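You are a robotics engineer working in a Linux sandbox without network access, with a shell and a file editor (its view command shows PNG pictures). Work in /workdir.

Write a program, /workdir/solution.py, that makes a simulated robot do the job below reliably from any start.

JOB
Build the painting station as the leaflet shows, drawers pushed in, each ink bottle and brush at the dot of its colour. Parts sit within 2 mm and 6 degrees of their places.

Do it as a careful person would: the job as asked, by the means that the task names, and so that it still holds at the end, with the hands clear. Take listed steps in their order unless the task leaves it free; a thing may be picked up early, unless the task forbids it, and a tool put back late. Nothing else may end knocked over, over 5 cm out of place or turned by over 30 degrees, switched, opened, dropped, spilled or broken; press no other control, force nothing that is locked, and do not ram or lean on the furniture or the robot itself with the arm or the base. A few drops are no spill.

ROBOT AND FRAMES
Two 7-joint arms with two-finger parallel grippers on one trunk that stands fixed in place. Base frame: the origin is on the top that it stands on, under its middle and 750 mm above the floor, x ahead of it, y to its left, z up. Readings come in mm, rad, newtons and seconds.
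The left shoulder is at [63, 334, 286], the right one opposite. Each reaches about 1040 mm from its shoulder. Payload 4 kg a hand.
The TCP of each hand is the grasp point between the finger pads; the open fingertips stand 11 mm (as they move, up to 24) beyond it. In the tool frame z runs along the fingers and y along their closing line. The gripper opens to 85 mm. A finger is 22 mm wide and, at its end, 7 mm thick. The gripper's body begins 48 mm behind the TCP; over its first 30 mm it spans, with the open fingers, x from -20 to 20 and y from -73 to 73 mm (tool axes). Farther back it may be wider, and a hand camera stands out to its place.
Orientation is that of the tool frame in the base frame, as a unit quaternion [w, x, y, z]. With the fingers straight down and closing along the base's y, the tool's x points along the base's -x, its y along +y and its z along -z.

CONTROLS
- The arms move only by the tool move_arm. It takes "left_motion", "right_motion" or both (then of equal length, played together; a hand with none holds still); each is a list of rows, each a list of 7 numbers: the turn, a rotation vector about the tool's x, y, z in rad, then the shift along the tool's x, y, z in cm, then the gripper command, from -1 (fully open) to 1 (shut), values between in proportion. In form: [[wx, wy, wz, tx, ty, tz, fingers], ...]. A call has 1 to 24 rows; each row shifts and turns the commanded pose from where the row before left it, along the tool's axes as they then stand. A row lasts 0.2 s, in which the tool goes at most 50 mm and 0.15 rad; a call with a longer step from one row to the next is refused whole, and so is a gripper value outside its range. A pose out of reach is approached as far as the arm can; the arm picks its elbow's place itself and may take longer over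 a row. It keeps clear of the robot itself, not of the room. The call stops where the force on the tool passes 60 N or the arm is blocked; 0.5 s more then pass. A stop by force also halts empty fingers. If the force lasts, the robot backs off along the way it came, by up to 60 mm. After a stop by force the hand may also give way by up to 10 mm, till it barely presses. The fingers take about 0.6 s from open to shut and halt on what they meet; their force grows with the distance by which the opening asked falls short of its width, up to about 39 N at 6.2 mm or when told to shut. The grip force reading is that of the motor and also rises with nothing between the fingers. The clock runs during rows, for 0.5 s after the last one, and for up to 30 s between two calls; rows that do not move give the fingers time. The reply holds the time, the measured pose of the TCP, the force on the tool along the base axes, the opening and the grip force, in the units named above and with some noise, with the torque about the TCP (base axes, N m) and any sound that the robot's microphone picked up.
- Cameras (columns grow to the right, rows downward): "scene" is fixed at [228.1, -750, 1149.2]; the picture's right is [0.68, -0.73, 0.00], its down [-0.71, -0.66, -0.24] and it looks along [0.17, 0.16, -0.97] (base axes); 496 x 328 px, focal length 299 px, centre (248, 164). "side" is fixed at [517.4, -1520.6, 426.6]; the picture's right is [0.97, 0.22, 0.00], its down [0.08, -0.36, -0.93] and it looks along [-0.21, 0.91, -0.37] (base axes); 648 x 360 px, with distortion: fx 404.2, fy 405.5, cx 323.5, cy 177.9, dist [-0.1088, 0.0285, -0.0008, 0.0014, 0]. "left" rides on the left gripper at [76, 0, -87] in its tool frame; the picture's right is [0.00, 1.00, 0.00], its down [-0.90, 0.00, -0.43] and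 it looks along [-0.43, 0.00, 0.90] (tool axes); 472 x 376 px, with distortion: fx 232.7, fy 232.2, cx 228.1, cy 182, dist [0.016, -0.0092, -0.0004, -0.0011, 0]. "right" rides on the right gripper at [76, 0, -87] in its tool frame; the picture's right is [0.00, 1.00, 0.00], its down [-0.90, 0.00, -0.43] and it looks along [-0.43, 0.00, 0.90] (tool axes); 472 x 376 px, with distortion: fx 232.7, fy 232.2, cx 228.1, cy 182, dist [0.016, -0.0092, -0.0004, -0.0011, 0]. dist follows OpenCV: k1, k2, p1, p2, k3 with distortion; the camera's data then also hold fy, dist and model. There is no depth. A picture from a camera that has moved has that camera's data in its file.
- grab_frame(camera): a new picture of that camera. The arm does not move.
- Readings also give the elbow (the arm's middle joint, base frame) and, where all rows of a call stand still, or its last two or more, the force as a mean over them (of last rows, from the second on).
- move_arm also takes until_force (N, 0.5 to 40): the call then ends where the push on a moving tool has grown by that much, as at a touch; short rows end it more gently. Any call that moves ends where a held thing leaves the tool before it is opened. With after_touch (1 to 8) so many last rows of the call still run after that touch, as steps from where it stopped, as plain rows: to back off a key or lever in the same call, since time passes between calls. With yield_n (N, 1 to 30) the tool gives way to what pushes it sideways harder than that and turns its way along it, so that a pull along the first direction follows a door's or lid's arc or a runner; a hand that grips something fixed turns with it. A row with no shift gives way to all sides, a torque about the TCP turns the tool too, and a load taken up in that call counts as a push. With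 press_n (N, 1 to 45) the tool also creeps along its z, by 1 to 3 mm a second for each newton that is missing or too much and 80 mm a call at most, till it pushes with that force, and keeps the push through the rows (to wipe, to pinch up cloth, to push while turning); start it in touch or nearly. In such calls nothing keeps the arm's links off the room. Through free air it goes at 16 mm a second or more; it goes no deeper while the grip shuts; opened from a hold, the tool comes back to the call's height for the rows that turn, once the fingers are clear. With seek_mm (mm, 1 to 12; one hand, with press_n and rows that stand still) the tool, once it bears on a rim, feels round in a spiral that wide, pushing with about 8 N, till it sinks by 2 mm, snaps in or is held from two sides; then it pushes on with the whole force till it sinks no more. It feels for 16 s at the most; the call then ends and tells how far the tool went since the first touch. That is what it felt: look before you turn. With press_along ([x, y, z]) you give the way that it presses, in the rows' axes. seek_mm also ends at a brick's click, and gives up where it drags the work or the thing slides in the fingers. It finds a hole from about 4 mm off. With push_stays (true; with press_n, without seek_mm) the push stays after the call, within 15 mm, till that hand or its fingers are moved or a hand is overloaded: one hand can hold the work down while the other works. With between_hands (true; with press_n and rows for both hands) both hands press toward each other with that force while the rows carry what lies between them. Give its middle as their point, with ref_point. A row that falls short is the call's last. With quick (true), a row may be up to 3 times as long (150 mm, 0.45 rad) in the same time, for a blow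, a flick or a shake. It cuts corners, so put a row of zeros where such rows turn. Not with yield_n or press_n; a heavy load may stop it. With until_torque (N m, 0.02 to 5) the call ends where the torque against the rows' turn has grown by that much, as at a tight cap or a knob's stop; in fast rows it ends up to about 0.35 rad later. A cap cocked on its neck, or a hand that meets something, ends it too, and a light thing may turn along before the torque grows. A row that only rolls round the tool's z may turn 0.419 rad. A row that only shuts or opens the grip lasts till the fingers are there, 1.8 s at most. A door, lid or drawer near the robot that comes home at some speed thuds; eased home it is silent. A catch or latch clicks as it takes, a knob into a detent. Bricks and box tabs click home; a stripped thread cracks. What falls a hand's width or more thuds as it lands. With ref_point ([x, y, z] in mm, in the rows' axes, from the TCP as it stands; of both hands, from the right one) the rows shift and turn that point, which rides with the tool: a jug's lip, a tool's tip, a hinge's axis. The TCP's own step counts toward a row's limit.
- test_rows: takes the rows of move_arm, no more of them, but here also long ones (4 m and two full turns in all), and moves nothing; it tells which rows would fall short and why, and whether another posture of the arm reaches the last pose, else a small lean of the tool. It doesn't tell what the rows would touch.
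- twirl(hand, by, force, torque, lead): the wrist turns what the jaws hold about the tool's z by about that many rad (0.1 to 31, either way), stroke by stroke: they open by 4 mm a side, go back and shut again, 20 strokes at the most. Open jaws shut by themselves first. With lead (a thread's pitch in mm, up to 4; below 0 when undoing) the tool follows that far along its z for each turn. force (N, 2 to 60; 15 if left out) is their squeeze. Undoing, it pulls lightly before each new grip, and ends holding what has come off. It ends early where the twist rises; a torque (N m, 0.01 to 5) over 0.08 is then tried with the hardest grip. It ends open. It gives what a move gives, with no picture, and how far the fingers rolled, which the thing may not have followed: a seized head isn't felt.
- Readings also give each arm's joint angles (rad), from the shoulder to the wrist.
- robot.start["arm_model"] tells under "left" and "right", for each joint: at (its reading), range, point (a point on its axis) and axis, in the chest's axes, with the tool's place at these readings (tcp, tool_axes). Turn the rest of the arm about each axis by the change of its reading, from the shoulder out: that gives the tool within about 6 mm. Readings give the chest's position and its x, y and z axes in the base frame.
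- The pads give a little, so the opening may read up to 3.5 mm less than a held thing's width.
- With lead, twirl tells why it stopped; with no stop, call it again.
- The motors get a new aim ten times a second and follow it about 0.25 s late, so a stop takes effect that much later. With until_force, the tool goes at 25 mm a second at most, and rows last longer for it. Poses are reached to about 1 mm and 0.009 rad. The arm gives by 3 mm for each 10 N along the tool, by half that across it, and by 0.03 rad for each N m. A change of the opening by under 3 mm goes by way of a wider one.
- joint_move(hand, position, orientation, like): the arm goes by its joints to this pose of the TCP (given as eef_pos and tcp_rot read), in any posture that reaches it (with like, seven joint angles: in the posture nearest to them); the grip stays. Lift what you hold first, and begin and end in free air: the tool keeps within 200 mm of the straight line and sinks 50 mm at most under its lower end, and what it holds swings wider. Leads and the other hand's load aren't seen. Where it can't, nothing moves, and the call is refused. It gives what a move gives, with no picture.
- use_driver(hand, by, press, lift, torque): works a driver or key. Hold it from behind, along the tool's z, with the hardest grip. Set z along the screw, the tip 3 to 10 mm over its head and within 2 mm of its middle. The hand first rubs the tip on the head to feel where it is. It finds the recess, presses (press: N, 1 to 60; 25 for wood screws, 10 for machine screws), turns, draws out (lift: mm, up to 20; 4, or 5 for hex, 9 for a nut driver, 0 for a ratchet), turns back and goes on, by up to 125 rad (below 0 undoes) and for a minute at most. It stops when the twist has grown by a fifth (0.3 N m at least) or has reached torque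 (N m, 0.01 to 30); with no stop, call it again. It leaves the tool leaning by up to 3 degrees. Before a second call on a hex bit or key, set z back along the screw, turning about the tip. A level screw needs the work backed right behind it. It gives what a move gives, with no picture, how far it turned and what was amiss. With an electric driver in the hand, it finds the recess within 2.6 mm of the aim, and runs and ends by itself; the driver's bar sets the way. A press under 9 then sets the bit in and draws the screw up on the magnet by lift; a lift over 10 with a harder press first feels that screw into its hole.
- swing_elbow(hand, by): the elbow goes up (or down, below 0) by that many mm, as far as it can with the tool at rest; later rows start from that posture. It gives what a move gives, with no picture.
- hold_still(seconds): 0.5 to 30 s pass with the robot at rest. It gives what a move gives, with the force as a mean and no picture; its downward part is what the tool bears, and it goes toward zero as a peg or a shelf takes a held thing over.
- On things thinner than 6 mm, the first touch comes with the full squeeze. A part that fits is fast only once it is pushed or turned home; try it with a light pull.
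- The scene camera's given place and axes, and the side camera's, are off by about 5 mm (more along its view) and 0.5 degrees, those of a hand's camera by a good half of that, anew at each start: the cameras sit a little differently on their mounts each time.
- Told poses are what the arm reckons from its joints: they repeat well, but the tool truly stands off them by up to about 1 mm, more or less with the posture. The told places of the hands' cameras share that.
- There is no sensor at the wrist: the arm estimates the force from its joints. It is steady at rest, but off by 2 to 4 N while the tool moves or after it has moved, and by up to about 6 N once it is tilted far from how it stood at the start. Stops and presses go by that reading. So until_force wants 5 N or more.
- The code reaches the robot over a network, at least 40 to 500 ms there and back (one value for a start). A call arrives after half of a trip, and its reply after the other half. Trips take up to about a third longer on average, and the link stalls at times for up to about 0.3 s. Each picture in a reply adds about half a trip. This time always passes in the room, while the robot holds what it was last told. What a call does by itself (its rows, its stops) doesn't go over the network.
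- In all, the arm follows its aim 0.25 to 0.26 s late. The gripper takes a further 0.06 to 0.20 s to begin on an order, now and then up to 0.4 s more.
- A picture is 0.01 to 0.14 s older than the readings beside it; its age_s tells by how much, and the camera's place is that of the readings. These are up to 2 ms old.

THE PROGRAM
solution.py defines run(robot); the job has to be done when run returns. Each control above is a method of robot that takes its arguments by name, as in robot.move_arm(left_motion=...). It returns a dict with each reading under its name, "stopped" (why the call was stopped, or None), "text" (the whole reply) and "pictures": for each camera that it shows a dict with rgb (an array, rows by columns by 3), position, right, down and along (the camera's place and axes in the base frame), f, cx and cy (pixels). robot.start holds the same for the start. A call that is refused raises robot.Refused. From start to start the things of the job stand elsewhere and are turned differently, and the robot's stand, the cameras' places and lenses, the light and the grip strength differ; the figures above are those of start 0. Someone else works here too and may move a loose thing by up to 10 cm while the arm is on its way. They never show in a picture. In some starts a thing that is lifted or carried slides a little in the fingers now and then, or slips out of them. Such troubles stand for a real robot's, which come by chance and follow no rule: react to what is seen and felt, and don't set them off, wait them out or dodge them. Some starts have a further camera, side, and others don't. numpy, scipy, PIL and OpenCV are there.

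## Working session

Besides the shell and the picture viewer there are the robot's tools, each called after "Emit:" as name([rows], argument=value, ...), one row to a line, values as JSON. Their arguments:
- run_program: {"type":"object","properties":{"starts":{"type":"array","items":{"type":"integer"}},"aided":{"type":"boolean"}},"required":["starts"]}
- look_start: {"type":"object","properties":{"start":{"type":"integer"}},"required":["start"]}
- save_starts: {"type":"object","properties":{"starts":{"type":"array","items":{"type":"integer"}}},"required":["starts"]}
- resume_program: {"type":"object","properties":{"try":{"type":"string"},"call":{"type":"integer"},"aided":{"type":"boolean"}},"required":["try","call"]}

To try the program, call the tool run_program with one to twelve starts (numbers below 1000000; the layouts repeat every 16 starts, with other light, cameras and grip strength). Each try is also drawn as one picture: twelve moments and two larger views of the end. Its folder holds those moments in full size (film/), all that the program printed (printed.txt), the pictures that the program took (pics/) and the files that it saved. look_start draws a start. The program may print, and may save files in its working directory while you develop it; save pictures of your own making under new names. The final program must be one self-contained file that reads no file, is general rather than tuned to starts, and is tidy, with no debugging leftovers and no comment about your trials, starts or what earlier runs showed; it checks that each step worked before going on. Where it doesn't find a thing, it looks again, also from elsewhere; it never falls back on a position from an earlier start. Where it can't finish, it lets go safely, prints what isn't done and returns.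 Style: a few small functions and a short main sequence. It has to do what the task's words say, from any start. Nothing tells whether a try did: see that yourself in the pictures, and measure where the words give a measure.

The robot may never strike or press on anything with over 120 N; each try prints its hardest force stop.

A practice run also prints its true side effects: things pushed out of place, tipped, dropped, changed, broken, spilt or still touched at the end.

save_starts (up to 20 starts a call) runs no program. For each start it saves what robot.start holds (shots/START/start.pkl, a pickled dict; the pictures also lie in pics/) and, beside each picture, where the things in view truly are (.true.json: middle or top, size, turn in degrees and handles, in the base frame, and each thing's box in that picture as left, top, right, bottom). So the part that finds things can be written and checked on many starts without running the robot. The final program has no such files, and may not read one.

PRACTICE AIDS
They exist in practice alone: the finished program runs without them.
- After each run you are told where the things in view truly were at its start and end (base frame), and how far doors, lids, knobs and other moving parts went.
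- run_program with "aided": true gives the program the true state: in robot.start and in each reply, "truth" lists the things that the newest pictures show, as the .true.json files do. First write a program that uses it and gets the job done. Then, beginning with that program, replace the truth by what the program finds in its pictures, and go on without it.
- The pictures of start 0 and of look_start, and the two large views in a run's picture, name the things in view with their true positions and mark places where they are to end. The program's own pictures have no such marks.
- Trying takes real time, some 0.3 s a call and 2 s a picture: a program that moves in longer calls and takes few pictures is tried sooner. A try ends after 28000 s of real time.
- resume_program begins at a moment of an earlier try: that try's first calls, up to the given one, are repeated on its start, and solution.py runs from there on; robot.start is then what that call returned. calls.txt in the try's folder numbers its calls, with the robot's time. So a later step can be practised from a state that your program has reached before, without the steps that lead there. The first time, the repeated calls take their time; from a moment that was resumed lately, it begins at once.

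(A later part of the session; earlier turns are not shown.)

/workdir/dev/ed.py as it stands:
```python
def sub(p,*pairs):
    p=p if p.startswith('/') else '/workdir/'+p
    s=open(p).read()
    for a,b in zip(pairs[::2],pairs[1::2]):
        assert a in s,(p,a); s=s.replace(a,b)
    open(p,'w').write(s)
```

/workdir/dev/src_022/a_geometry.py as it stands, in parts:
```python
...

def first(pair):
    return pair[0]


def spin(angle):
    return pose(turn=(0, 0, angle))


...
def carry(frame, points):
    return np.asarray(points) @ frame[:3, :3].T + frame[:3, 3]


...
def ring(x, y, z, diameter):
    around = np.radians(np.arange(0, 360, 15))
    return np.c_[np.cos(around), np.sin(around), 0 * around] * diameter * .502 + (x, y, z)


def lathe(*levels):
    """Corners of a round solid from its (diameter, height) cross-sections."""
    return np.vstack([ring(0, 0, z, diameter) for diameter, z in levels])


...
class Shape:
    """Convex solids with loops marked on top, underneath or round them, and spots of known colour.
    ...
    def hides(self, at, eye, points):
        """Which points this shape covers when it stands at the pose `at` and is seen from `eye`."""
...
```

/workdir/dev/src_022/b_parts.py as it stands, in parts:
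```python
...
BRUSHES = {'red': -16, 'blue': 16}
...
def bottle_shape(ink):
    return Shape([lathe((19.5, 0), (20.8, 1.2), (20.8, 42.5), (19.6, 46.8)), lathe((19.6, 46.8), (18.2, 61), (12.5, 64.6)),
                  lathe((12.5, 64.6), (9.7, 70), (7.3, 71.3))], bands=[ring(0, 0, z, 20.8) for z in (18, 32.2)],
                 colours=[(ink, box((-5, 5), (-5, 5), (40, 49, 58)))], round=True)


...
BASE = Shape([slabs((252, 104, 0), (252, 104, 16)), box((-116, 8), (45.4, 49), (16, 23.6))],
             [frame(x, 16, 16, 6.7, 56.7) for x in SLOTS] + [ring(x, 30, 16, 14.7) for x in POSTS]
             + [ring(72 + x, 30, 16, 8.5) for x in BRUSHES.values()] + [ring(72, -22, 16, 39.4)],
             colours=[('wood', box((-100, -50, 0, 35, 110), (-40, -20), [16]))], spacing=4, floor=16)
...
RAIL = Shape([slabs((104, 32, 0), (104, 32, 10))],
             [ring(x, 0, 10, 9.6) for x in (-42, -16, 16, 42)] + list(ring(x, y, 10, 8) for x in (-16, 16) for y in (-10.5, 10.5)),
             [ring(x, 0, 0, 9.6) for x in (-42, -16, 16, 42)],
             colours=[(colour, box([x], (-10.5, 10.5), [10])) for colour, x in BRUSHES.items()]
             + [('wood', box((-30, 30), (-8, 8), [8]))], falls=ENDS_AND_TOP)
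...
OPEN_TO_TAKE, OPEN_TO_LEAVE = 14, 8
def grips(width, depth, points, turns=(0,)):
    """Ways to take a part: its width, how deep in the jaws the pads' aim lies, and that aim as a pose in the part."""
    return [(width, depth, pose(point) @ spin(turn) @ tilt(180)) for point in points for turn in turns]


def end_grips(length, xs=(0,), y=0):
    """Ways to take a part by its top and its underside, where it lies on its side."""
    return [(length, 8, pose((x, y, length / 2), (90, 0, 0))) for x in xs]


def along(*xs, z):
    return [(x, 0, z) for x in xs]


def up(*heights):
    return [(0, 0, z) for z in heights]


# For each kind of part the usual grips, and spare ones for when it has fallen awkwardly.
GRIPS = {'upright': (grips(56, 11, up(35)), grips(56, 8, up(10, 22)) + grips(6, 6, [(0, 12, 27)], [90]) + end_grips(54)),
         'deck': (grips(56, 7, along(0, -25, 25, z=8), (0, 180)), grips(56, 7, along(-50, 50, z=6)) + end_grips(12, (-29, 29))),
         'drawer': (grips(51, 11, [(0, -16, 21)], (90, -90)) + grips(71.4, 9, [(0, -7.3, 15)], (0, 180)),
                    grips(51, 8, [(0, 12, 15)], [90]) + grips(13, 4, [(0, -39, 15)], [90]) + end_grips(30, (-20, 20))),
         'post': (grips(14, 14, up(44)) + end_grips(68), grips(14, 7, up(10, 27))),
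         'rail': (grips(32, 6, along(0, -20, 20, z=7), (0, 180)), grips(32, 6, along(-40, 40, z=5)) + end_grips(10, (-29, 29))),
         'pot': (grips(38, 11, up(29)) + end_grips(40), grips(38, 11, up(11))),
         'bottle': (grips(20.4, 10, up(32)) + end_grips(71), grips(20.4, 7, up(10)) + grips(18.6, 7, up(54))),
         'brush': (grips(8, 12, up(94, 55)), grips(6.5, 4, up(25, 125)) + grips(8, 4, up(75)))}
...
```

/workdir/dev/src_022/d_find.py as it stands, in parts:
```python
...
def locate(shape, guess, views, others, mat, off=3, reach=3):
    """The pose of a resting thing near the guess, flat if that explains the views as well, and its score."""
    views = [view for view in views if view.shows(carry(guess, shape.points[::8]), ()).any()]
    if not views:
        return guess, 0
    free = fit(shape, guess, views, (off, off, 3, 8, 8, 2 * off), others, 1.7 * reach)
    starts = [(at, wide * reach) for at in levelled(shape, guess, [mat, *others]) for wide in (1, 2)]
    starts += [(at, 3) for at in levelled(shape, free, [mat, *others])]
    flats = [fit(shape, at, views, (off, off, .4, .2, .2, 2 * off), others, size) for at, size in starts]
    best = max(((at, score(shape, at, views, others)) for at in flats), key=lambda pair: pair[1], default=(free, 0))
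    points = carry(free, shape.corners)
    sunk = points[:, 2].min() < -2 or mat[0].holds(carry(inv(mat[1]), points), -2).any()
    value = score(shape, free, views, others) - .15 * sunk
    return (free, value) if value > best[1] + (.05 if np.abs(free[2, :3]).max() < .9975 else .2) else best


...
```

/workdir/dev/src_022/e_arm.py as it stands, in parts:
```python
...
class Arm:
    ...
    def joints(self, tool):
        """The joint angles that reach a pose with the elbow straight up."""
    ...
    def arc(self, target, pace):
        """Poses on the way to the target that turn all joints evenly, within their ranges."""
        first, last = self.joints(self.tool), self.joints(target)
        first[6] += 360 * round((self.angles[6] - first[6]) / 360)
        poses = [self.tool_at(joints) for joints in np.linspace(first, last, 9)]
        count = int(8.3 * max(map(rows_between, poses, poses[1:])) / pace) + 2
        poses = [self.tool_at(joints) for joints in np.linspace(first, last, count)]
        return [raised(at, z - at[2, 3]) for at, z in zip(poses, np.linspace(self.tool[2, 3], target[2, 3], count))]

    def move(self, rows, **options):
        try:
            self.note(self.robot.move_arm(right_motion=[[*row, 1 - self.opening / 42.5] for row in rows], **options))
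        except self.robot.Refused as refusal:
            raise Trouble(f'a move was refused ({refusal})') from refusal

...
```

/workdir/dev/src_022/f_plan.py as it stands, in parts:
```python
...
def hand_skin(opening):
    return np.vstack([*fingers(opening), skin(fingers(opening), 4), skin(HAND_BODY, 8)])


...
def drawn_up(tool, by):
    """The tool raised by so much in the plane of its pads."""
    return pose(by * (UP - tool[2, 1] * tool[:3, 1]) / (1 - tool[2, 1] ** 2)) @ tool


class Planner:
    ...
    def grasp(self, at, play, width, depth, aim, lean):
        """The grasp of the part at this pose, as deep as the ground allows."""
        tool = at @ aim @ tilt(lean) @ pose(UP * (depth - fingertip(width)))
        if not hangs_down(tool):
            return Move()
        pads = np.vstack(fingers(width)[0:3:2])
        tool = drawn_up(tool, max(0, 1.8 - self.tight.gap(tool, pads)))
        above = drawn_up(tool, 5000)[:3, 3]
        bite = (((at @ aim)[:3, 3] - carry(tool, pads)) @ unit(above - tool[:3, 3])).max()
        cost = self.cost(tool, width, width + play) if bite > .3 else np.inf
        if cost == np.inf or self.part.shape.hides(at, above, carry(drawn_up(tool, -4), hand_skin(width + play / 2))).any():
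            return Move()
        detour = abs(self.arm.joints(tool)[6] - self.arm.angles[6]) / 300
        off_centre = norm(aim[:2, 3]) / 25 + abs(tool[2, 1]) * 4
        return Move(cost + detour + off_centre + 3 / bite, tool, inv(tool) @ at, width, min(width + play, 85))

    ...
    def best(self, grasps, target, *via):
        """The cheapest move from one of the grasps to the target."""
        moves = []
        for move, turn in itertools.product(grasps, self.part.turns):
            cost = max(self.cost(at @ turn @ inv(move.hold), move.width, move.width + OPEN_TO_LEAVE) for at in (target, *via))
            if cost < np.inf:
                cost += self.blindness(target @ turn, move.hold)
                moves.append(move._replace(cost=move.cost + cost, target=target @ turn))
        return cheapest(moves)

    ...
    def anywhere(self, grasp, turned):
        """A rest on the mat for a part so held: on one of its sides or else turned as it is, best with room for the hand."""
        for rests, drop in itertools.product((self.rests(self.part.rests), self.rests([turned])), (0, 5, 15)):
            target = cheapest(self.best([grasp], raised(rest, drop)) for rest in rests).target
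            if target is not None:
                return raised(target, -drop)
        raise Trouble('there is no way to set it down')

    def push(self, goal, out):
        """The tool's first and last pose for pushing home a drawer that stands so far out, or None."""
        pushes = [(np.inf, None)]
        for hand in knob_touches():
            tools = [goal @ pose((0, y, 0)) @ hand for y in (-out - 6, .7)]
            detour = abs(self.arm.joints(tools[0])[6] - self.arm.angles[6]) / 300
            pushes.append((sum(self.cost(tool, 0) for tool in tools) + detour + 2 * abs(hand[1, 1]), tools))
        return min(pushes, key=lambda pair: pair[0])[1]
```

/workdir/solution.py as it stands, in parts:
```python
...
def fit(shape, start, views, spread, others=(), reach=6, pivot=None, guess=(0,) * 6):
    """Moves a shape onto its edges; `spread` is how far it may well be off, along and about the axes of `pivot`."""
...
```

```bash
cd /workdir; cat src/g_*.py; cat dev/mk.py
```

```text
# ---------------------------------------------------------------- the work

WORK_AREA = (100, 620), (-1170, -130)
SURVEY = [(x, y) for x, ys in ((270, (-960, -720, -500, -280)), (430, (-280, -500, -720, -960))) for y in ys]
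DRAWER_SET_DOWN, DRAWER_LET_GO = 61, (34, 41, 48)
CLEAR = 230
# How far a gripped part may well be off: across the pads, between them and upward, then about these axes.
RESTING, SLIDING, SLIPPED = (.4, 1.5, .1, .3, .2, 2), (.2, .3, 2, .3, 2, .2), (3, .3, 10, .3, 15, .3)
# The slides in the fingers that are looked for, first the small ones: sideways, down and swinging.
SLIDES = ([0], range(-6, 19, 6), range(-24, 25, 8)), ((-8, 0, 8), range(-6, 43, 8), range(-96, 97, 12))


class Bench:
    """What is known of the things on the table, and how the hand looks for them."""

    def __init__(self, robot):
        self.arm, self.parts, self.base = Arm(robot), leaflet(), Thing('base', BASE)
        self.things = [self.base, Thing('rack', RACK), Thing('block', BLOCK),
                       *sorted(self.parts, key=lambda part: part.shape in (DRAWER, POST))]
        self.mat = self.held = self.hold = self.held_width = None

    def place_of(self, thing):
        if thing is self.held:
            return self.arm.tool @ self.hold
        return self.base.at @ thing.goal if thing.fitted else thing.at

    def others(self, *but):
        """The shapes and poses of all things found so far, but for these."""
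        return [(thing.shape, self.place_of(thing)) for thing in self.things if thing not in but and thing.at is not None]

    def loose(self):
        return [thing for thing in self.things[1:] if not thing.fitted and thing is not self.held]

    def stand(self):
        """The pose of the leaflet's stand: behind the mat, and behind whatever has fallen there."""
        corners = carry(self.mat[1], self.mat[0].corners)
        edge, middle = np.sort(corners[:, 0])[:4].mean(), corners[:, 1].mean()
        x, y, z = np.vstack([corners, *(carry(at, shape.corners) for shape, at in self.others())]).T
        foot = (x + STAND_SLOPE * z)[np.abs(y - middle) < 330].min() - 3
        return pose((np.clip(foot, edge - 50, edge - 20), middle, 0))

    def obstacles(self, *but):
        fixed = [(COLUMN, pose((*self.arm.shoulder[:2], 0)))]
        return fixed + ([self.mat, (STAND, self.stand())] if self.mat else []) + self.others(self.held, *but)

    def hover(self, target):
        """Brings the hand over the target pose: empty, high above everything; with a part, low and slowly."""
        arm, pace = self.arm, .5 if self.held else 1
        path, load, spare = arm.arc(target, pace), hand_skin(round(arm.width if self.held else arm.opening)), 15
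        floor = 80 if not self.held and norm(target[:2, 3] - arm.tool[:2, 3]) > 70 else 0
        if self.held:
            load = np.vstack([load, carry(self.hold, self.held.shape.skin)])
            overhang = carry(self.place_of(self.held), self.held.shape.middle) - arm.tool[:3, 3]
            spare += 15 + min(norm(overhang[:2]), 20)
        heights, rows = Heights(self.obstacles(), 10, floor), np.arange(len(path))
        needs = np.array([at[2, 3] + spare - heights.gap(at, load) for at in path])
        levels = (needs - (10 if self.held else 0) * (np.abs(rows - rows[:, None]) - 2).clip(0)).max(1)
        path = [raised(at, max(0, level - at[2, 3])) for at, level in zip(path, levels)]
        arm.go(path[0], *path, pace=pace * 1.15)
        arm.unwind()

    def look_at(self, place, distance=235, yaw=0):
        """A view from above, the hand leaning as much as its reach demands."""
        x, y = np.subtract(place[:2], self.arm.shoulder[:2])
        leans = (pose((*place[:2], MAT), unit(np.array([y, -x, 0])) * lean) for lean in range(-20, 45, 5))
        self.hover(min((at @ spin(180 + yaw) @ DOWN @ pose(-UP * distance) for at in leans),
                       key=lambda tool: self.arm.strain(tool) + angle(tool[:3, 2], -UP) / 25))
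        return self.arm.look()

    def orbit(self, place, distance):
        """Views of a place from all round, by rolls of the wrist."""
        x, y = np.subtract(place[:2], self.arm.shoulder[:2])
        rolls = (135, 45, -45, -135)[::1 if self.arm.angles[6] > 0 else -1]
        return [self.look_at(place, distance, np.degrees(np.arctan2(y, x)) + roll) for roll in rolls]

    def charts(self, near):
        """Charts from fresh views: first of the stretch around a place, then of the whole table."""
        x, y = np.clip(near[:2], (230, -1050), (480, -230))
        self.arm.opening = self.arm.opening if self.held else 85
        yield Chart(self.orbit((x, y), 165), (x - 170, x + 170), (y - 170, y + 170))
        yield Chart([self.look_at(place) for place in SURVEY], *WORK_AREA)

    def update(self, chart, wanted=None):
        """Checks the loose things that the chart's views show, and looks for those that are not where they were."""
        hints = {}
        for thing in self.loose():
            if thing.at is not None and shares_seen(thing.shape, thing.at, chart.views, self.others(thing))[0] > .5:
                hints[thing] = thing.at
                at, value = locate(thing.shape, thing.at, chart.views, self.others(thing), self.mat)
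                thing.at = at if value > SURE else None
        for thing in self.loose():
            if thing.at is None:
                search = Search(chart, thing.shape, self.others(thing), self.mat, Heights(self.obstacles(thing), 4))
                search.consider([hints[thing]] if thing in hints else [])
                search.on_table()
                if thing is wanted and search.value < CERTAIN:
                    search.anywhere()
                thing.at = search.at

    def survey(self):
        """Finds the base, measures the camera's mount over it, and finds everything else."""
        arm = self.arm
        arm.go(raised(arm.tool, max(0, 350 - arm.tool[2, 3])))
        for _ in range(3):
            views = [self.look_at(place) for place in SURVEY]
            arm.camera.mat = mat_colour(views)
            chart = Chart(views, *WORK_AREA)
            self.mat = chart.find_mat()
            self.base.at = chart.find_base(self.mat)
            if self.calibrate():
                chart = Chart(views, *WORK_AREA)
                self.mat = chart.find_mat()
                return self.update(chart)
        raise Trouble('the base was not found')

    def calibrate(self):
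        views = self.orbit(self.base.at[:3, 3], 131)
        flat = tip_over(self.base.at[:3, 2], UP) @ self.base.at
        flat[:3, 3] = *self.base.at[:2, 3], MAT
        self.base.at = calibrate(self.arm.camera, views, flat)
        return min(agreement(BASE, self.base.at, [view]) for view in views) > .7

    def search(self, thing, near):
        for chart in self.charts(near):
            self.update(chart, thing)
            if thing.at is not None and score(thing.shape, thing.at, chart.views, self.others(thing)) > .62:
                break
        if thing.at is None:
            raise Trouble(f'the {thing.name} was not found')

    def search_base(self):
        """Finds the base again, with what has been built on it."""
        before = self.base.at
        for chart in self.charts(before[:3, 3]):
            for self.base.at in (before, chart.find_base(self.mat)):
                self.base.at, value = locate(BASE, self.base.at, chart.views, self.others(self.base), self.mat, 6, 5)
                if value > .6:
                    return
        self.base.at = before

    def fit_hold(self, view, spread, reach=6, side=0, down=0, swing=0):
        """How the part lies in the fingers; it slides between the pads or pivots there."""
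        if abs(self.arm.width - self.held_width) > 3.5:
            raise Trouble('it is not in the fingers')
        tool = view.tool
        across = spin(np.degrees(np.arctan2(-tool[0, 1], tool[1, 1])))
        pivot = pose(carry(tool, UP * (fingertip(self.held_width) - 8))) @ across
        return inv(tool) @ fit(self.held.shape, tool @ self.hold, [view], spread, self.others(self.held), reach, pivot,
                               (side, 0, -down, 0, swing, 0))

    def track_hold(self, view):
        """Measures the hold of a part that hangs free, however far it has slid; gives the view's support for it."""
        shape, others = self.held.shape, self.others(self.held)
        length = Edges(view, shape, view.tool @ self.hold, others, 2).lengths.sum() + 5

        def merit(hold):
            edges, change = Edges(view, shape, view.tool @ hold, others, 2), hold @ inv(self.hold)
            change = pose(-UP * 12) @ change @ pose(UP * 12)
            return (edges.lengths @ (edges.hits(view.tool @ hold) - .5) / length
                    - min(.1, rows_between(np.eye(4), change) / 2) - norm(turn_of(change)) / 500)

        best = self.fit_hold(view, SLIDING)
        for grid in SLIDES:
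            best = max([best, *(self.fit_hold(view, SLIPPED, 8, *guess) for guess in itertools.product(*grid))], key=merit)
            support = agreement(shape, view.tool @ best, [view], others)
            if support > .6:
                break
        self.hold = best
        return support

    def measure_base(self, views):
        """Measures the base anew, if these views show enough of it."""
        others = self.others(self.base)
        if sum(len(Edges(view, BASE, self.base.at, others, 2).points) for view in views) > 50:
            fits = [fit(BASE, self.base.at, views, (off, off, .3, .15, .15, off / 2), others, 2.5 * off) for off in (2, 5, 8)]
            values = [agreement(BASE, at, views, others) + bonus for at, bonus in zip(fits, (0, -.15, -.15))]
            if max(values) < .45:
                self.search_base()
                raise Trouble('the base was not where it had been')
            self.base.at = fits[np.argmax(values)]

    def measure_goal(self, part, *views):
        """The part's goal, measured against the base or, for a bottle, the deck."""
        self.measure_base(views)
        if 'bottle' not in part.name:
            return self.base.at @ part.goal
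        deck = next(thing for thing in self.parts if thing.shape is DECK)
        at = fit(DECK, self.place_of(deck), views, (1, 1, .3, .15, .15, .7), self.others(deck), 4)
        return at @ inv(deck.goal) @ part.goal

    def sits(self, part, views):
        """Whether the views show the part at its goal; several views also tell if it leans there."""
        shape, goal, others = part.shape, self.measure_goal(part, *views), self.others(part)
        part.at = fit(shape, goal, views, (1, 1, .3, .7, .7, 1), others, 3)
        rival = relocate(shape, goal, views, others, self.mat)[0] if len(views) > 1 else part.at
        off = carry(inv(goal) @ part.at, shape.middle) - shape.middle
        enough = max(.4, agreement(shape, rival, views, others) - .15)
        return norm(off) < 2.5 and agreement(shape, part.at, views, others) > enough


class Builder(Bench):
    """Takes parts and fits them."""

    def goals(self, part):
        """Where the part may be let go; for a drawer also where it slides in from."""
        goal = self.base.at @ part.goal
        if part.shape is not DRAWER:
            return [[goal]]
        planner = Planner(self.arm, part, self.obstacles(part))
        ends = [DRAWER_LET_GO[0], *(end for end in DRAWER_LET_GO[1:] if planner.push(goal, end + 1))]
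        return [[goal @ pose((0, -out, 0)) for out in (end, DRAWER_SET_DOWN)] for end in ends]

    def grasp(self):
        return Move(0, self.arm.tool, self.hold, self.held_width)

    def plan(self, part, detour=False):
        """The part's next move; failing that a mere grasp without a target, or not even that."""
        planner, fallback = Planner(self.arm, part, self.obstacles(part), self.goals(part)), Move()
        if self.held:
            return planner.move([self.grasp()], detour)
        for share, grips in itertools.product((1, .5, .25), (part.grips, part.spare_grips)):
            grasps = planner.grasps(part.at, grips, OPEN_TO_TAKE * share)
            move = planner.move(grasps)
            if move.target is not None:
                return move
            fallback = cheapest([fallback, *(grasp._replace(cost=grasp.cost + 2 / share) for grasp in grasps)])
        return fallback

    def next_to_take(self, part):
        """The part itself or else a loose one that stands where it has to go, or that hems it in."""
        places, margins = self.goals(part)[0], [6]
        if part.at is not None and (move := self.plan(part)).target is None:
            places, margins = [part.at] if move.tool is None else places, [6, 16, 30, 50]
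        for margin, other in itertools.product(margins, self.loose()):
            if other.grips and other is not part and other.at is not None:
                heights = Heights([(other.shape, other.at)], margin)
                if min(heights.gap(at, part.shape.points) for at in places) < -2:
                    return other
        return part

    def sight(self, part):
        """Looks at a part from where it is to be taken, and in doubt from all round; gives the move for it."""
        if part.at is None:
            self.search(part, self.arm.tool[:3, 3])
        for enough in (SURE, .5):
            move = self.plan(part)
            if move.tool is not None:
                self.arm.opening = min(move.opening + 15, 85)
                self.hover(move.tool @ pose(-UP * 70))
                at, value = locate(part.shape, part.at, [self.arm.look()], self.others(part), self.mat, 4, 6)
                if value > enough and angle(at[:3, 2], part.at[:3, 2]) < 6:
                    part.at = at
                    return self.plan(part)
            self.search(part, carry(part.at, part.shape.middle))
        return Move()

    def take(self, part):
        """Grips a part and lifts it clear."""
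        arm, move = self.arm, self.sight(part)
        if move.tool is None:
            raise Trouble('no grip reaches it')
        arm.opening = move.opening
        self.hover(drawn_up(move.tool, 40))
        if not arm.follow([drawn_up(move.tool, 40), move.tool], .14, until_force=10):
            raise Trouble('the fingers met something beside it')
        arm.set_fingers(0)
        view = arm.look()
        self.held, self.hold, self.held_width = part, inv(arm.tool) @ move.tool @ move.hold, move.width
        self.hold = self.fit_hold(view, RESTING)

    def tool_for(self, at):
        return at @ inv(self.hold)

    def let_go(self):
        self.held.at, self.held = self.place_of(self.held), None
        self.arm.set_fingers(self.arm.width + OPEN_TO_LEAVE)
        self.arm.go(raised(self.arm.tool, 50), pace=.5)

    def check_hold(self, enough=0):
        """Makes sure that the part still lies in the fingers as planned; gives the view."""
        before, view = self.hold, self.arm.look()
        if self.track_hold(view) < enough or rows_between(before, self.hold) > .6:
            raise Trouble('it has shifted in the fingers')
        return view

    def lower_to(self, at):
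        if not self.arm.follow([self.tool_for(at)], .14, until_force=10):
            raise Trouble('it met something on the way down')
        return self.check_hold()

    def set_down(self, at):
        self.hover(self.tool_for(raised(at, 20)))
        self.check_hold()
        self.lower_to(raised(at, 20))
        self.arm.follow([self.tool_for(raised(at, z)) for z in (8, -3)], .1, until_force=6)
        self.let_go()

    def put_away(self):
        planner = Planner(self.arm, self.held, self.obstacles())
        self.set_down(planner.anywhere(self.grasp(), pose(turn=turn_of(self.place_of(self.held)))))

    def line_up(self, part, offset, heights):
        """Lowers the held part in stages toward its goal, so offset, measuring both at each; gives that target."""
        target = self.base.at @ part.goal @ offset
        self.hover(self.tool_for(raised(target, heights[0] + 15)))
        target = self.measure_goal(part, self.check_hold(.5)) @ offset
        for height in heights:
            target = self.measure_goal(part, self.lower_to(raised(target, height))) @ offset
        return target

    def is_home(self, target):
        off = inv(target) @ self.place_of(self.held)
        return off[2, 3] < 2.5 and angle(off[:3, 2], UP) < 6

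    def insert(self, part, turn):
        """Puts the held part into its holes and presses it home."""
        arm, target = self.arm, self.line_up(part, turn, [part.sink + 35, part.sink + 7])
        entry = self.tool_for(raised(target, part.sink + 2))
        arm.follow([entry, entry, self.tool_for(raised(target, -3))], .14, until_force=8)
        if not self.is_home(target) and 'brush' not in part.name:
            arm.feel_in()
        self.hold = self.fit_hold(arm.look(), SLIDING)
        if not self.is_home(target):
            raise Trouble('it did not go in')
        self.let_go()

    def slide_in(self, drawer, out):
        """Sets the drawer down before its bay and slides it in as far as the fingers allow."""
        arm = self.arm
        start = self.line_up(drawer, pose((0, -DRAWER_SET_DOWN, 0)), [55, 8])
        end = start @ pose((0, DRAWER_SET_DOWN - out, 0))
        if not arm.follow([self.tool_for(raised(at, .5)) for at in (start, start, end)], .14, until_force=10):
            arm.go(self.tool_for(raised(start, 1)), pace=.2)
            raise Trouble('it did not go in')
        self.let_go()

    def in_bay(self, drawer):
        if drawer is self.held or drawer.at is None:
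            return False
        off = inv(self.base.at @ drawer.goal) @ drawer.at
        return norm(off[[0, 2], 3]) < 4 and -52 < off[1, 3] < 4 and norm(turn_of(off)) < 10

    def push_home(self, drawer):
        """Pushes the drawer's knob with the side of the shut fingers."""
        arm, goal = self.arm, self.base.at @ drawer.goal
        push = Planner(arm, drawer, self.obstacles(drawer)).push(goal, max(-(inv(goal) @ drawer.at)[1, 3], 15))
        if push is None:
            raise Trouble('its knob is out of reach')
        start, end = push
        arm.opening = 0
        self.hover(raised(start, 40))
        arm.follow([start, start, end], .14, until_force=10)
        back = pose(-8 * goal[:3, 1]) @ arm.tool
        arm.opening = 20
        arm.go(back, raised(back, 50), pace=.5)

    def confirm(self, part, views):
        """Notes whether the part sits at its goal; in doubt it is looked at from all round, and then looked for."""
        self.arm.opening = 85
        part.fitted = self.sits(part, views) or self.sits(part, self.orbit(part.at[:3, 3], 180))
        if not part.fitted:
            self.search(part, part.at[:3, 3])

    def advance(self, part, detour):
        """Makes the part's next move: onto the station, or to the mat for another grip."""
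        if part.shape is DRAWER and self.in_bay(part):
            self.push_home(part)
            return self.confirm(part, [self.arm.look()])
        if not self.held:
            self.take(self.next_to_take(part))
        target = self.plan(part, detour).target if self.held is part else None
        if target is None:
            return self.put_away()
        offset = inv(self.base.at @ part.goal) @ target
        if abs(offset[0, 3]) + abs(offset[2, 3]) > .01:
            self.set_down(target)
        elif part.shape is DRAWER:
            self.slide_in(part, -offset[1, 3])
        else:
            self.insert(part, offset)
            self.confirm(part, [self.arm.look()])

    def recover(self):
        """Gets the hand into free air after a step has failed."""
        arm = self.arm
        arm.follow([arm.tool] * 3)
        if self.held and abs(arm.width - self.held_width) > 3.5:
            self.held.at = self.held = None
        if not self.held:
            arm.opening = min(max(arm.opening, arm.width + OPEN_TO_LEAVE), 85)
        arm.follow([arm.tool, arm.tool, raised(arm.tool, np.clip(CLEAR - arm.tool[2, 3], 0, 30))], .3)

    def fit_part(self, part):
        failures = 0
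        for _ in range(16):
            if part.fitted or failures > 7:
                break
            try:
                self.advance(part, detour=failures >= 3)
                failures = 0
            except Trouble as trouble:
                print(f'{part.name}: {trouble}')
                failures += 1
                self.recover()
        if not part.fitted:
            raise Trouble(f'the {part.name} could not be fitted')

    def inspect(self):
        """Checks the finished station; the uprights and posts are vouched for by what they carry."""
        views = self.orbit(self.base.at[:3, 3], 220)
        for part in self.parts:
            if part.shape not in (UPRIGHT, POST):
                self.confirm(part, views)

    def withdraw(self):
        """Leaves the hand empty and well above the table."""
        for _ in range(3):
            with contextlib.suppress(Trouble):
                self.recover()
                if self.held:
                    self.put_away()
                return self.arm.go(raised(self.arm.tool, max(0, CLEAR - self.arm.tool[2, 3])))


def run(robot):
    make_room(robot)
    builder = Builder(robot)
    try:
        builder.survey()
        for _ in range(3):
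            for part in builder.parts:
                builder.fit_part(part)
            builder.inspect()
            if all(part.fitted for part in builder.parts):
                return
    except Trouble as trouble:
        print(f'Stopped: {trouble}.')
    builder.withdraw()
    print('Not done:', ', '.join(part.name for part in builder.parts if not part.fitted) or 'the last check')
import glob,sys
src=''.join(open(f).read() for f in sorted(glob.glob('/workdir/src/?_*.py')))
if 'final' not in sys.argv: src+=open('/workdir/dev/hook.py').read()
for a in sys.argv[1:]:
    if '=' in a: src+=a+'\n'
compile(src,'s','exec'); open('/workdir/solution.py','w').write(src); print(len(src.splitlines()),'lines')
```

```bash
cd /workdir; cat dev/ed.py; cat dev/hook.py; awk 'length>122 {print FILENAME": "FNR": "length}' src/*.py; python -m pyflakes --version 2>&1; tail -5 runs/022_start76/log.txt | cut -c1-220; cat runs/022_start76/printed.txt | tail -20 | cut -c1-200
```

```text
def sub(p,*pairs):
    p=p if p.startswith('/') else '/workdir/'+p
    s=open(p).read()
    for a,b in zip(pairs[::2],pairs[1::2]):
        assert a in s,(p,a); s=s.replace(a,b)
    open(p,'w').write(s)


# ================= dev hook
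import pickle as _p, time as _t, sys as _s, traceback as _tb, builtins as _b, os as _os
np.set_printoptions(precision=2, suppress=True, linewidth=200)
_S = dict(n=0, bench=None, calls=0, time=0, truth=None, last=None)
_LOG = open('log.txt', 'w')
def print(*a):
    _b.print('[%d %ds c%d]' % (_S['n'], _S['time'], _S['calls']), *a, file=_LOG, flush=True)
class _Robot:
    def __init__(s, r): s.r, s.start, s.Refused = r, r.start, r.Refused
    def __getattr__(s, name):
        def call(**k):
            o = getattr(s.r, name)(**k); _S['calls'] += 1; _S['time'] = o.get('time', _S['time']); _S['truth'] = o.get('truth', _S['truth'])
            if name != 'grab_frame':
                _S['last'] = {a: b for a, b in o.items() if a != 'pictures'}
                if name != 'move_arm': print('     ', name, np.degrees(o['right_joint angles']).round())
                if o.get('stopped') and 'until_force' not in k and 'seek_mm' not in k: print('      stopped:', o['stopped'])
                for l in o['text'].split('\n'):
                    if any(w in l.lower() for w in ('sound', 'heard', 'short', 'thud', 'click')): print('      text:', l[:150])
            return o
        return call
def _state(b):
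    return dict(at=[t.at for t in b.things], fitted=[t.fitted for t in b.things], held=None if b.held is None else b.things.index(b.held), hold=b.hold, held_width=b.held_width,
                mat=None if b.mat is None else (b.mat[0].corners.max(0), b.mat[1]), told=b.arm.camera.told, mount=b.arm.camera.mount, green=b.arm.camera.mat,
                width=b.arm.width, opening=b.arm.opening, shoulder=b.arm.shoulder, calls=_S['calls'], angles=b.arm.angles)
_look = Arm.look
def _logged_look(self):
    v = _look(self); f = _s._getframe(1)
    tag = f.f_code.co_name + ('<' + f.f_back.f_code.co_name)
    _p.dump(dict(picture=v.picture, state=_state(_S['bench']), tag=tag, truth=_S['truth'], last=_S['last']), open('v%03d.pkl' % _S['n'], 'wb')); _S['n'] += 1
    return v
Arm.look = _logged_look
_init = Bench.__init__
def _logged_init(self, robot): _init(self, robot); _S['bench'] = self
Bench.__init__ = _logged_init
_plan = Builder.plan
def _logged_plan(self, part, *a):
    m = _plan(self, part, *a)
    if m.tool is not None and _s._getframe(1).f_locals.get('value', 0) > .5: print('   plan', part.name, part.at[:3, 3].round(1), 'score %.2f cost %.1f tilt %.0f/%.0f' % (_s._getframe(1).f_locals['value'], m.cost, angle(m.tool[:3, 2], -UP), -1 if m.target is None else angle((m.target @ inv(m.hold))[:3, 2], -UP)))
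    return m
Builder.plan = _logged_plan
_fh = Bench.fit_hold
def _logged_fh(self, view, spread, *a, **k):
    h = self.hold; r = _fh(self, view, spread, *a, **k)
    if spread is not SLIPPED:
        d = r @ inv(h); d[:3, 3] = r[:3, 3] - h[:3, 3]
        print('   hold', d[:3, 3].round(2), turn_of(d).round(1), 'agree %.2f' % agreement(self.held.shape, view.tool @ r, [view], self.others(self.held)))
    return r
Bench.fit_hold = _logged_fh
_mg = Bench.measure_goal
def _logged_mg(self, part, *views):
    g0 = self.base.at @ part.goal; g = _mg(self, part, *views); d = inv(g0) @ g
    print('   goal', d[:3, 3].round(2), turn_of(d).round(1), 'agree %.2f' % agreement(BASE, self.base.at, views, self.others(self.base))); return g
Bench.measure_goal = _logged_mg
def _wrap(cls, name, before=None, after=None):
    f = getattr(cls, name)
    def g(self, *a, **k):
        if before: before(self, *a, **k)
        r = f(self, *a, **k)
        if after: r2 = after(self, r, *a, **k); r = r if r2 is None else r2
        return r
    setattr(cls, name, g)
_wrap(Builder, 'fit_part', lambda s, p: p.fitted or print(p.name))
_wrap(Builder, 'inspect', lambda s: print('inspect'))
_wrap(Builder, 'put_away', lambda s: print('   put: away'))
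def _th(s, v): _S['h'] = s.hold
def _th2(s, r, v):
    d = s.hold @ inv(_S['h'])
    if rows_between(_S['h'], s.hold) > .2: print('   slid:', (carry(d, [0, 0, 12]) - [0, 0, 12]).round(1), turn_of(d).round(1), 'agree %.2f' % agreement(s.held.shape, v.tool @ s.hold, [v], s.others(s.held)))
_wrap(Bench, 'track_hold', _th, _th2)
_wrap(Builder, 'is_home', after=lambda s, r, t: print('   seat', (inv(t) @ s.place_of(s.held))[:3, 3].round(2), turn_of(inv(t) @ s.place_of(s.held)).round(1), bool(s.arm.stopped)))
_wrap(Arm, 'feel_in', after=lambda s, r: print('   feel:', s.stopped, '|', [l for l in _S['last']['text'].split('\n') if not l.startswith(('left_', 'right_', 'time', 'chest'))]))
def _sits(s, r, p, v):
    off = inv(s.base.at @ p.goal) @ p.at
    print('   sits', (carry(off, p.shape.middle) - p.shape.middle).round(2), turn_of(off).round(1), round(agreement(p.shape, p.at, v, s.others(p)), 2), r, p.name if len(v) > 1 else '')
_wrap(Bench, 'sits', after=_sits)
_wrap(Bench, 'search', lambda s, t, near: print('   search:', t.name), lambda s, r, t, near: print('   found:', carry(t.at, t.shape.middle).round(), t.at[:3, 2].round(1), 'err', min([round(norm(x['centre'] - carry(t.at, t.shape.middle))) for x in _S['truth'] or () if all(w in x['name'] for w in t.name.split())], default='?')))
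_wrap(Bench, 'search_base', lambda s: print('   search: base'))
_wrap(Builder, 'set_down', lambda s, at: print('   relay'))
_rng, _biased = np.random.default_rng(1), set()
def _bias(s, r, p, offset, heights):
    if BIAS and p.shape is not DRAWER and id(p) not in _biased:
        _biased.add(id(p)); return r @ spin(_rng.uniform(0, 360)) @ pose((BIAS, 0, 0)) @ pose(turn=(0, 0, 0)) if p.shape.round else pose((*(BIAS * unit(_rng.normal(size=2))), 0)) @ r
_wrap(Builder, 'line_up', after=lambda s, r, p, o, h: _bias(s, r, p, o, h) if not p.shape.round else (lambda t: None if t is None else pose(t[:3, 3] - r[:3, 3]) @ r)(_bias(s, r, p, o, h)))
BIAS = 0
DROP = 0
_dropped = set()
_lu = Builder.line_up
def _drop_lu(s, p, offset, heights):
    if DROP and id(p) not in _dropped:
        _dropped.add(id(p)); rng = np.random.default_rng(int(abs(s.base.at[0, 3]) * 1000) + len(_dropped))
        if rng.random() < DROP:
            a = s.arm; go = a.go; f = rng.uniform(.15, 1.1)
            def cut(*poses, **k):
                a.go = go; path = [a.tool]
                for t in poses: path += straight(path[-1], t, k.get('pace', 1))
                n = max(1, min(int(len(path) * f), len(path) - 1)); path = (path + [path[-1]] * 3)[:n + 3]
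                rows = [[*np.radians(turn_of(inv(x) @ y)).tolist(), *((inv(x) @ y)[:3, 3] / 10).tolist(), 1.] for x, y in zip(path, path[1:])]
                for r in rows[-3:]: r[6] = max(-1., 1 - (a.width + 14) / 42.5)
                first = len(rows) % 24
                for part in ([rows[:first]] if first else []) + [rows[k:k + 24] for k in range(first, len(rows), 24)]: a.note(a.robot.move_arm(right_motion=part))
                a.note(a.robot.move_arm(right_motion=[[0] * 6 + rows[-1][6:]] * 3)); a.follow([a.tool] * 4)
                print('   DROP:', p.name, 'f %.2f' % f, a.tool[:3, 3].round()); raise Trouble('dropped')
            a.go = cut
    return _lu(s, p, offset, heights)
_fp, _lost = Builder.fit_part, set()
def _fp2(s, p):
    if not DROP: return _fp(s, p)
    if id(p) in _lost: return
    try: _fp(s, p)
    except Trouble as t:
        print('   GAVE UP:', t); _lost.add(id(p)); s.withdraw()
        if not p.shape.round: raise
Builder.fit_part = _fp2
Builder.line_up = _drop_lu
_run = run
def run(robot):
    t0 = _t.time()
    try: _run(_Robot(robot))
    except Exception: print(_tb.format_exc()); _b.print(_tb.format_exc()[-90:])
    print('end, real', round(_t.time() - t0), 'cpu', round(_t.process_time()))
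src/b_parts.py: 15: 123
src/b_parts.py: 50: 131
src/b_parts.py: 104: 128
src/b_parts.py: 108: 128
src/f_plan.py: 96: 124
src/f_plan.py: 114: 126
src/f_plan.py: 163: 125
src/g_job.py: 164: 123
src/g_job.py: 175: 126
python3.13: No module named pyflakes
[413 3372s c1182]    sits [ 0.24 -0.44 -0.01] [ 0.6 -0.1  0. ] 0.32 False blue brush
[413 3372s c1182]    search: blue brush
[417 3388s c1190]    found: [ 171. -446.   10.] [-0.7 -0.7 -0.1] err ?
[417 3422s c1193] Not done: blue brush
[417 3422s c1193] end, real 5171 cpu 1310
```

```bash
cd /workdir; cat > /tmp/e1.py <<'E'
from ed import sub
sub('src/b_parts.py',
"""    return Shape([lathe((19.5, 0), (20.8, 1.2), (20.8, 42.5), (19.6, 46.8)), lathe((19.6, 46.8), (18.2, 61), (12.5, 64.6)),
                  lathe((12.5, 64.6), (9.7, 70), (7.3, 71.3))], bands=[ring(0, 0, z, 20.8) for z in (18, 32.2)],
""",
"""    return Shape([lathe((19.5, 0), (20.8, 1.2), (20.8, 42.5), (19.6, 46.8)),
                  lathe((19.6, 46.8), (18.2, 61), (12.5, 64.6)), lathe((12.5, 64.6), (9.7, 70), (7.3, 71.3))],
                 bands=[ring(0, 0, z, 20.8) for z in (18, 32.2)],
""",
"""             [ring(x, 0, 10, 9.6) for x in (-42, -16, 16, 42)] + list(ring(x, y, 10, 8) for x in (-16, 16) for y in (-10.5, 10.5)),
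""",
"""             [ring(x, 0, 10, 9.6) for x in (-42, -16, 16, 42)]
             + [ring(x, y, 10, 8) for x in BRUSHES.values() for y in (-10.5, 10.5)],
""",
"""         'deck': (grips(56, 7, along(0, -25, 25, z=8), (0, 180)), grips(56, 7, along(-50, 50, z=6)) + end_grips(12, (-29, 29))),
""",
"""         'deck': (grips(56, 7, along(0, -25, 25, z=8), (0, 180)),
                  grips(56, 7, along(-50, 50, z=6)) + end_grips(12, (-29, 29))),
""",
"""         'rail': (grips(32, 6, along(0, -20, 20, z=7), (0, 180)), grips(32, 6, along(-40, 40, z=5)) + end_grips(10, (-29, 29))),
""",
"""         'rail': (grips(32, 6, along(0, -20, 20, z=7), (0, 180)),
                  grips(32, 6, along(-40, 40, z=5)) + end_grips(10, (-29, 29))),
""",
"""         'upright': """ if False else """GRIPS = {'upright': (grips(56, 11, up(35)), grips(56, 8, up(10, 22)) + grips(6, 6, [(0, 12, 27)], [90]) + end_grips(54)),
""",
"""GRIPS = {'upright': (grips(56, 11, up(35)),
                     grips(56, 8, up(10, 22)) + grips(6, 6, [(0, 12, 27)], [90]) + end_grips(54)),
""")
sub('src/f_plan.py',
"""        if cost == np.inf or self.part.shape.hides(at, above, carry(drawn_up(tool, -4), hand_skin(width + play / 2))).any():
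""",
"""        hand = carry(drawn_up(tool, -4), hand_skin(width + play / 2))
        if cost == np.inf or self.part.shape.hides(at, above, hand).any():
""",
"""            cost = max(self.cost(at @ turn @ inv(move.hold), move.width, move.width + OPEN_TO_LEAVE) for at in (target, *via))
""",
"""            tools = [at @ turn @ inv(move.hold) for at in (target, *via)]
            cost = max(self.cost(tool, move.width, move.width + OPEN_TO_LEAVE) for tool in tools)
""",
'''"""A rest on the mat for a part so held: on one of its sides or else turned as it is, best with room for the hand."""''',
'''"""A rest on the mat for a part so held: on one of its sides or else turned as it is."""''',
"min(pushes, key=lambda pair: pair[0])[1]", "min(pushes, key=first)[1]")
sub('src/g_job.py',
"""            fits = [fit(BASE, self.base.at, views, (off, off, .3, .15, .15, off / 2), others, 2.5 * off) for off in (2, 5, 8)]
""",
"""            fits = [fit(BASE, self.base.at, views, (off, off, .3, .15, .15, off / 2), others, 2.5 * off)
                    for off in (2, 5, 8)]
""")
sub('src/a_geometry.py', """def first(pair):
    return pair[0]
""", """def first(pair):
    return pair[0]


def second(pair):
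    return pair[1]
""")
sub('src/d_find.py', "key=lambda pair: pair[1]", "key=second")
sub('src/e_arm.py', "first, last = self.joints(self.tool), self.joints(target)", "start, end = self.joints(self.tool), self.joints(target)",
"first[6] += 360 * round((self.angles[6] - first[6]) / 360)", "start[6] += 360 * round((self.angles[6] - start[6]) / 360)",
"np.linspace(first, last,", "np.linspace(start, end,")
E
PYTHONPATH=dev python /tmp/e1.py; python dev/mk.py final; awk 'length>120 {print FNR": "length}' solution.py; python -c "
import solution"; rm -rf __pycache__
```

```text
1482 lines
117: 121
542: 122
612: 122
655: 122
728: 122
909: 121
965: 121
1071: 122
1206: 123
```

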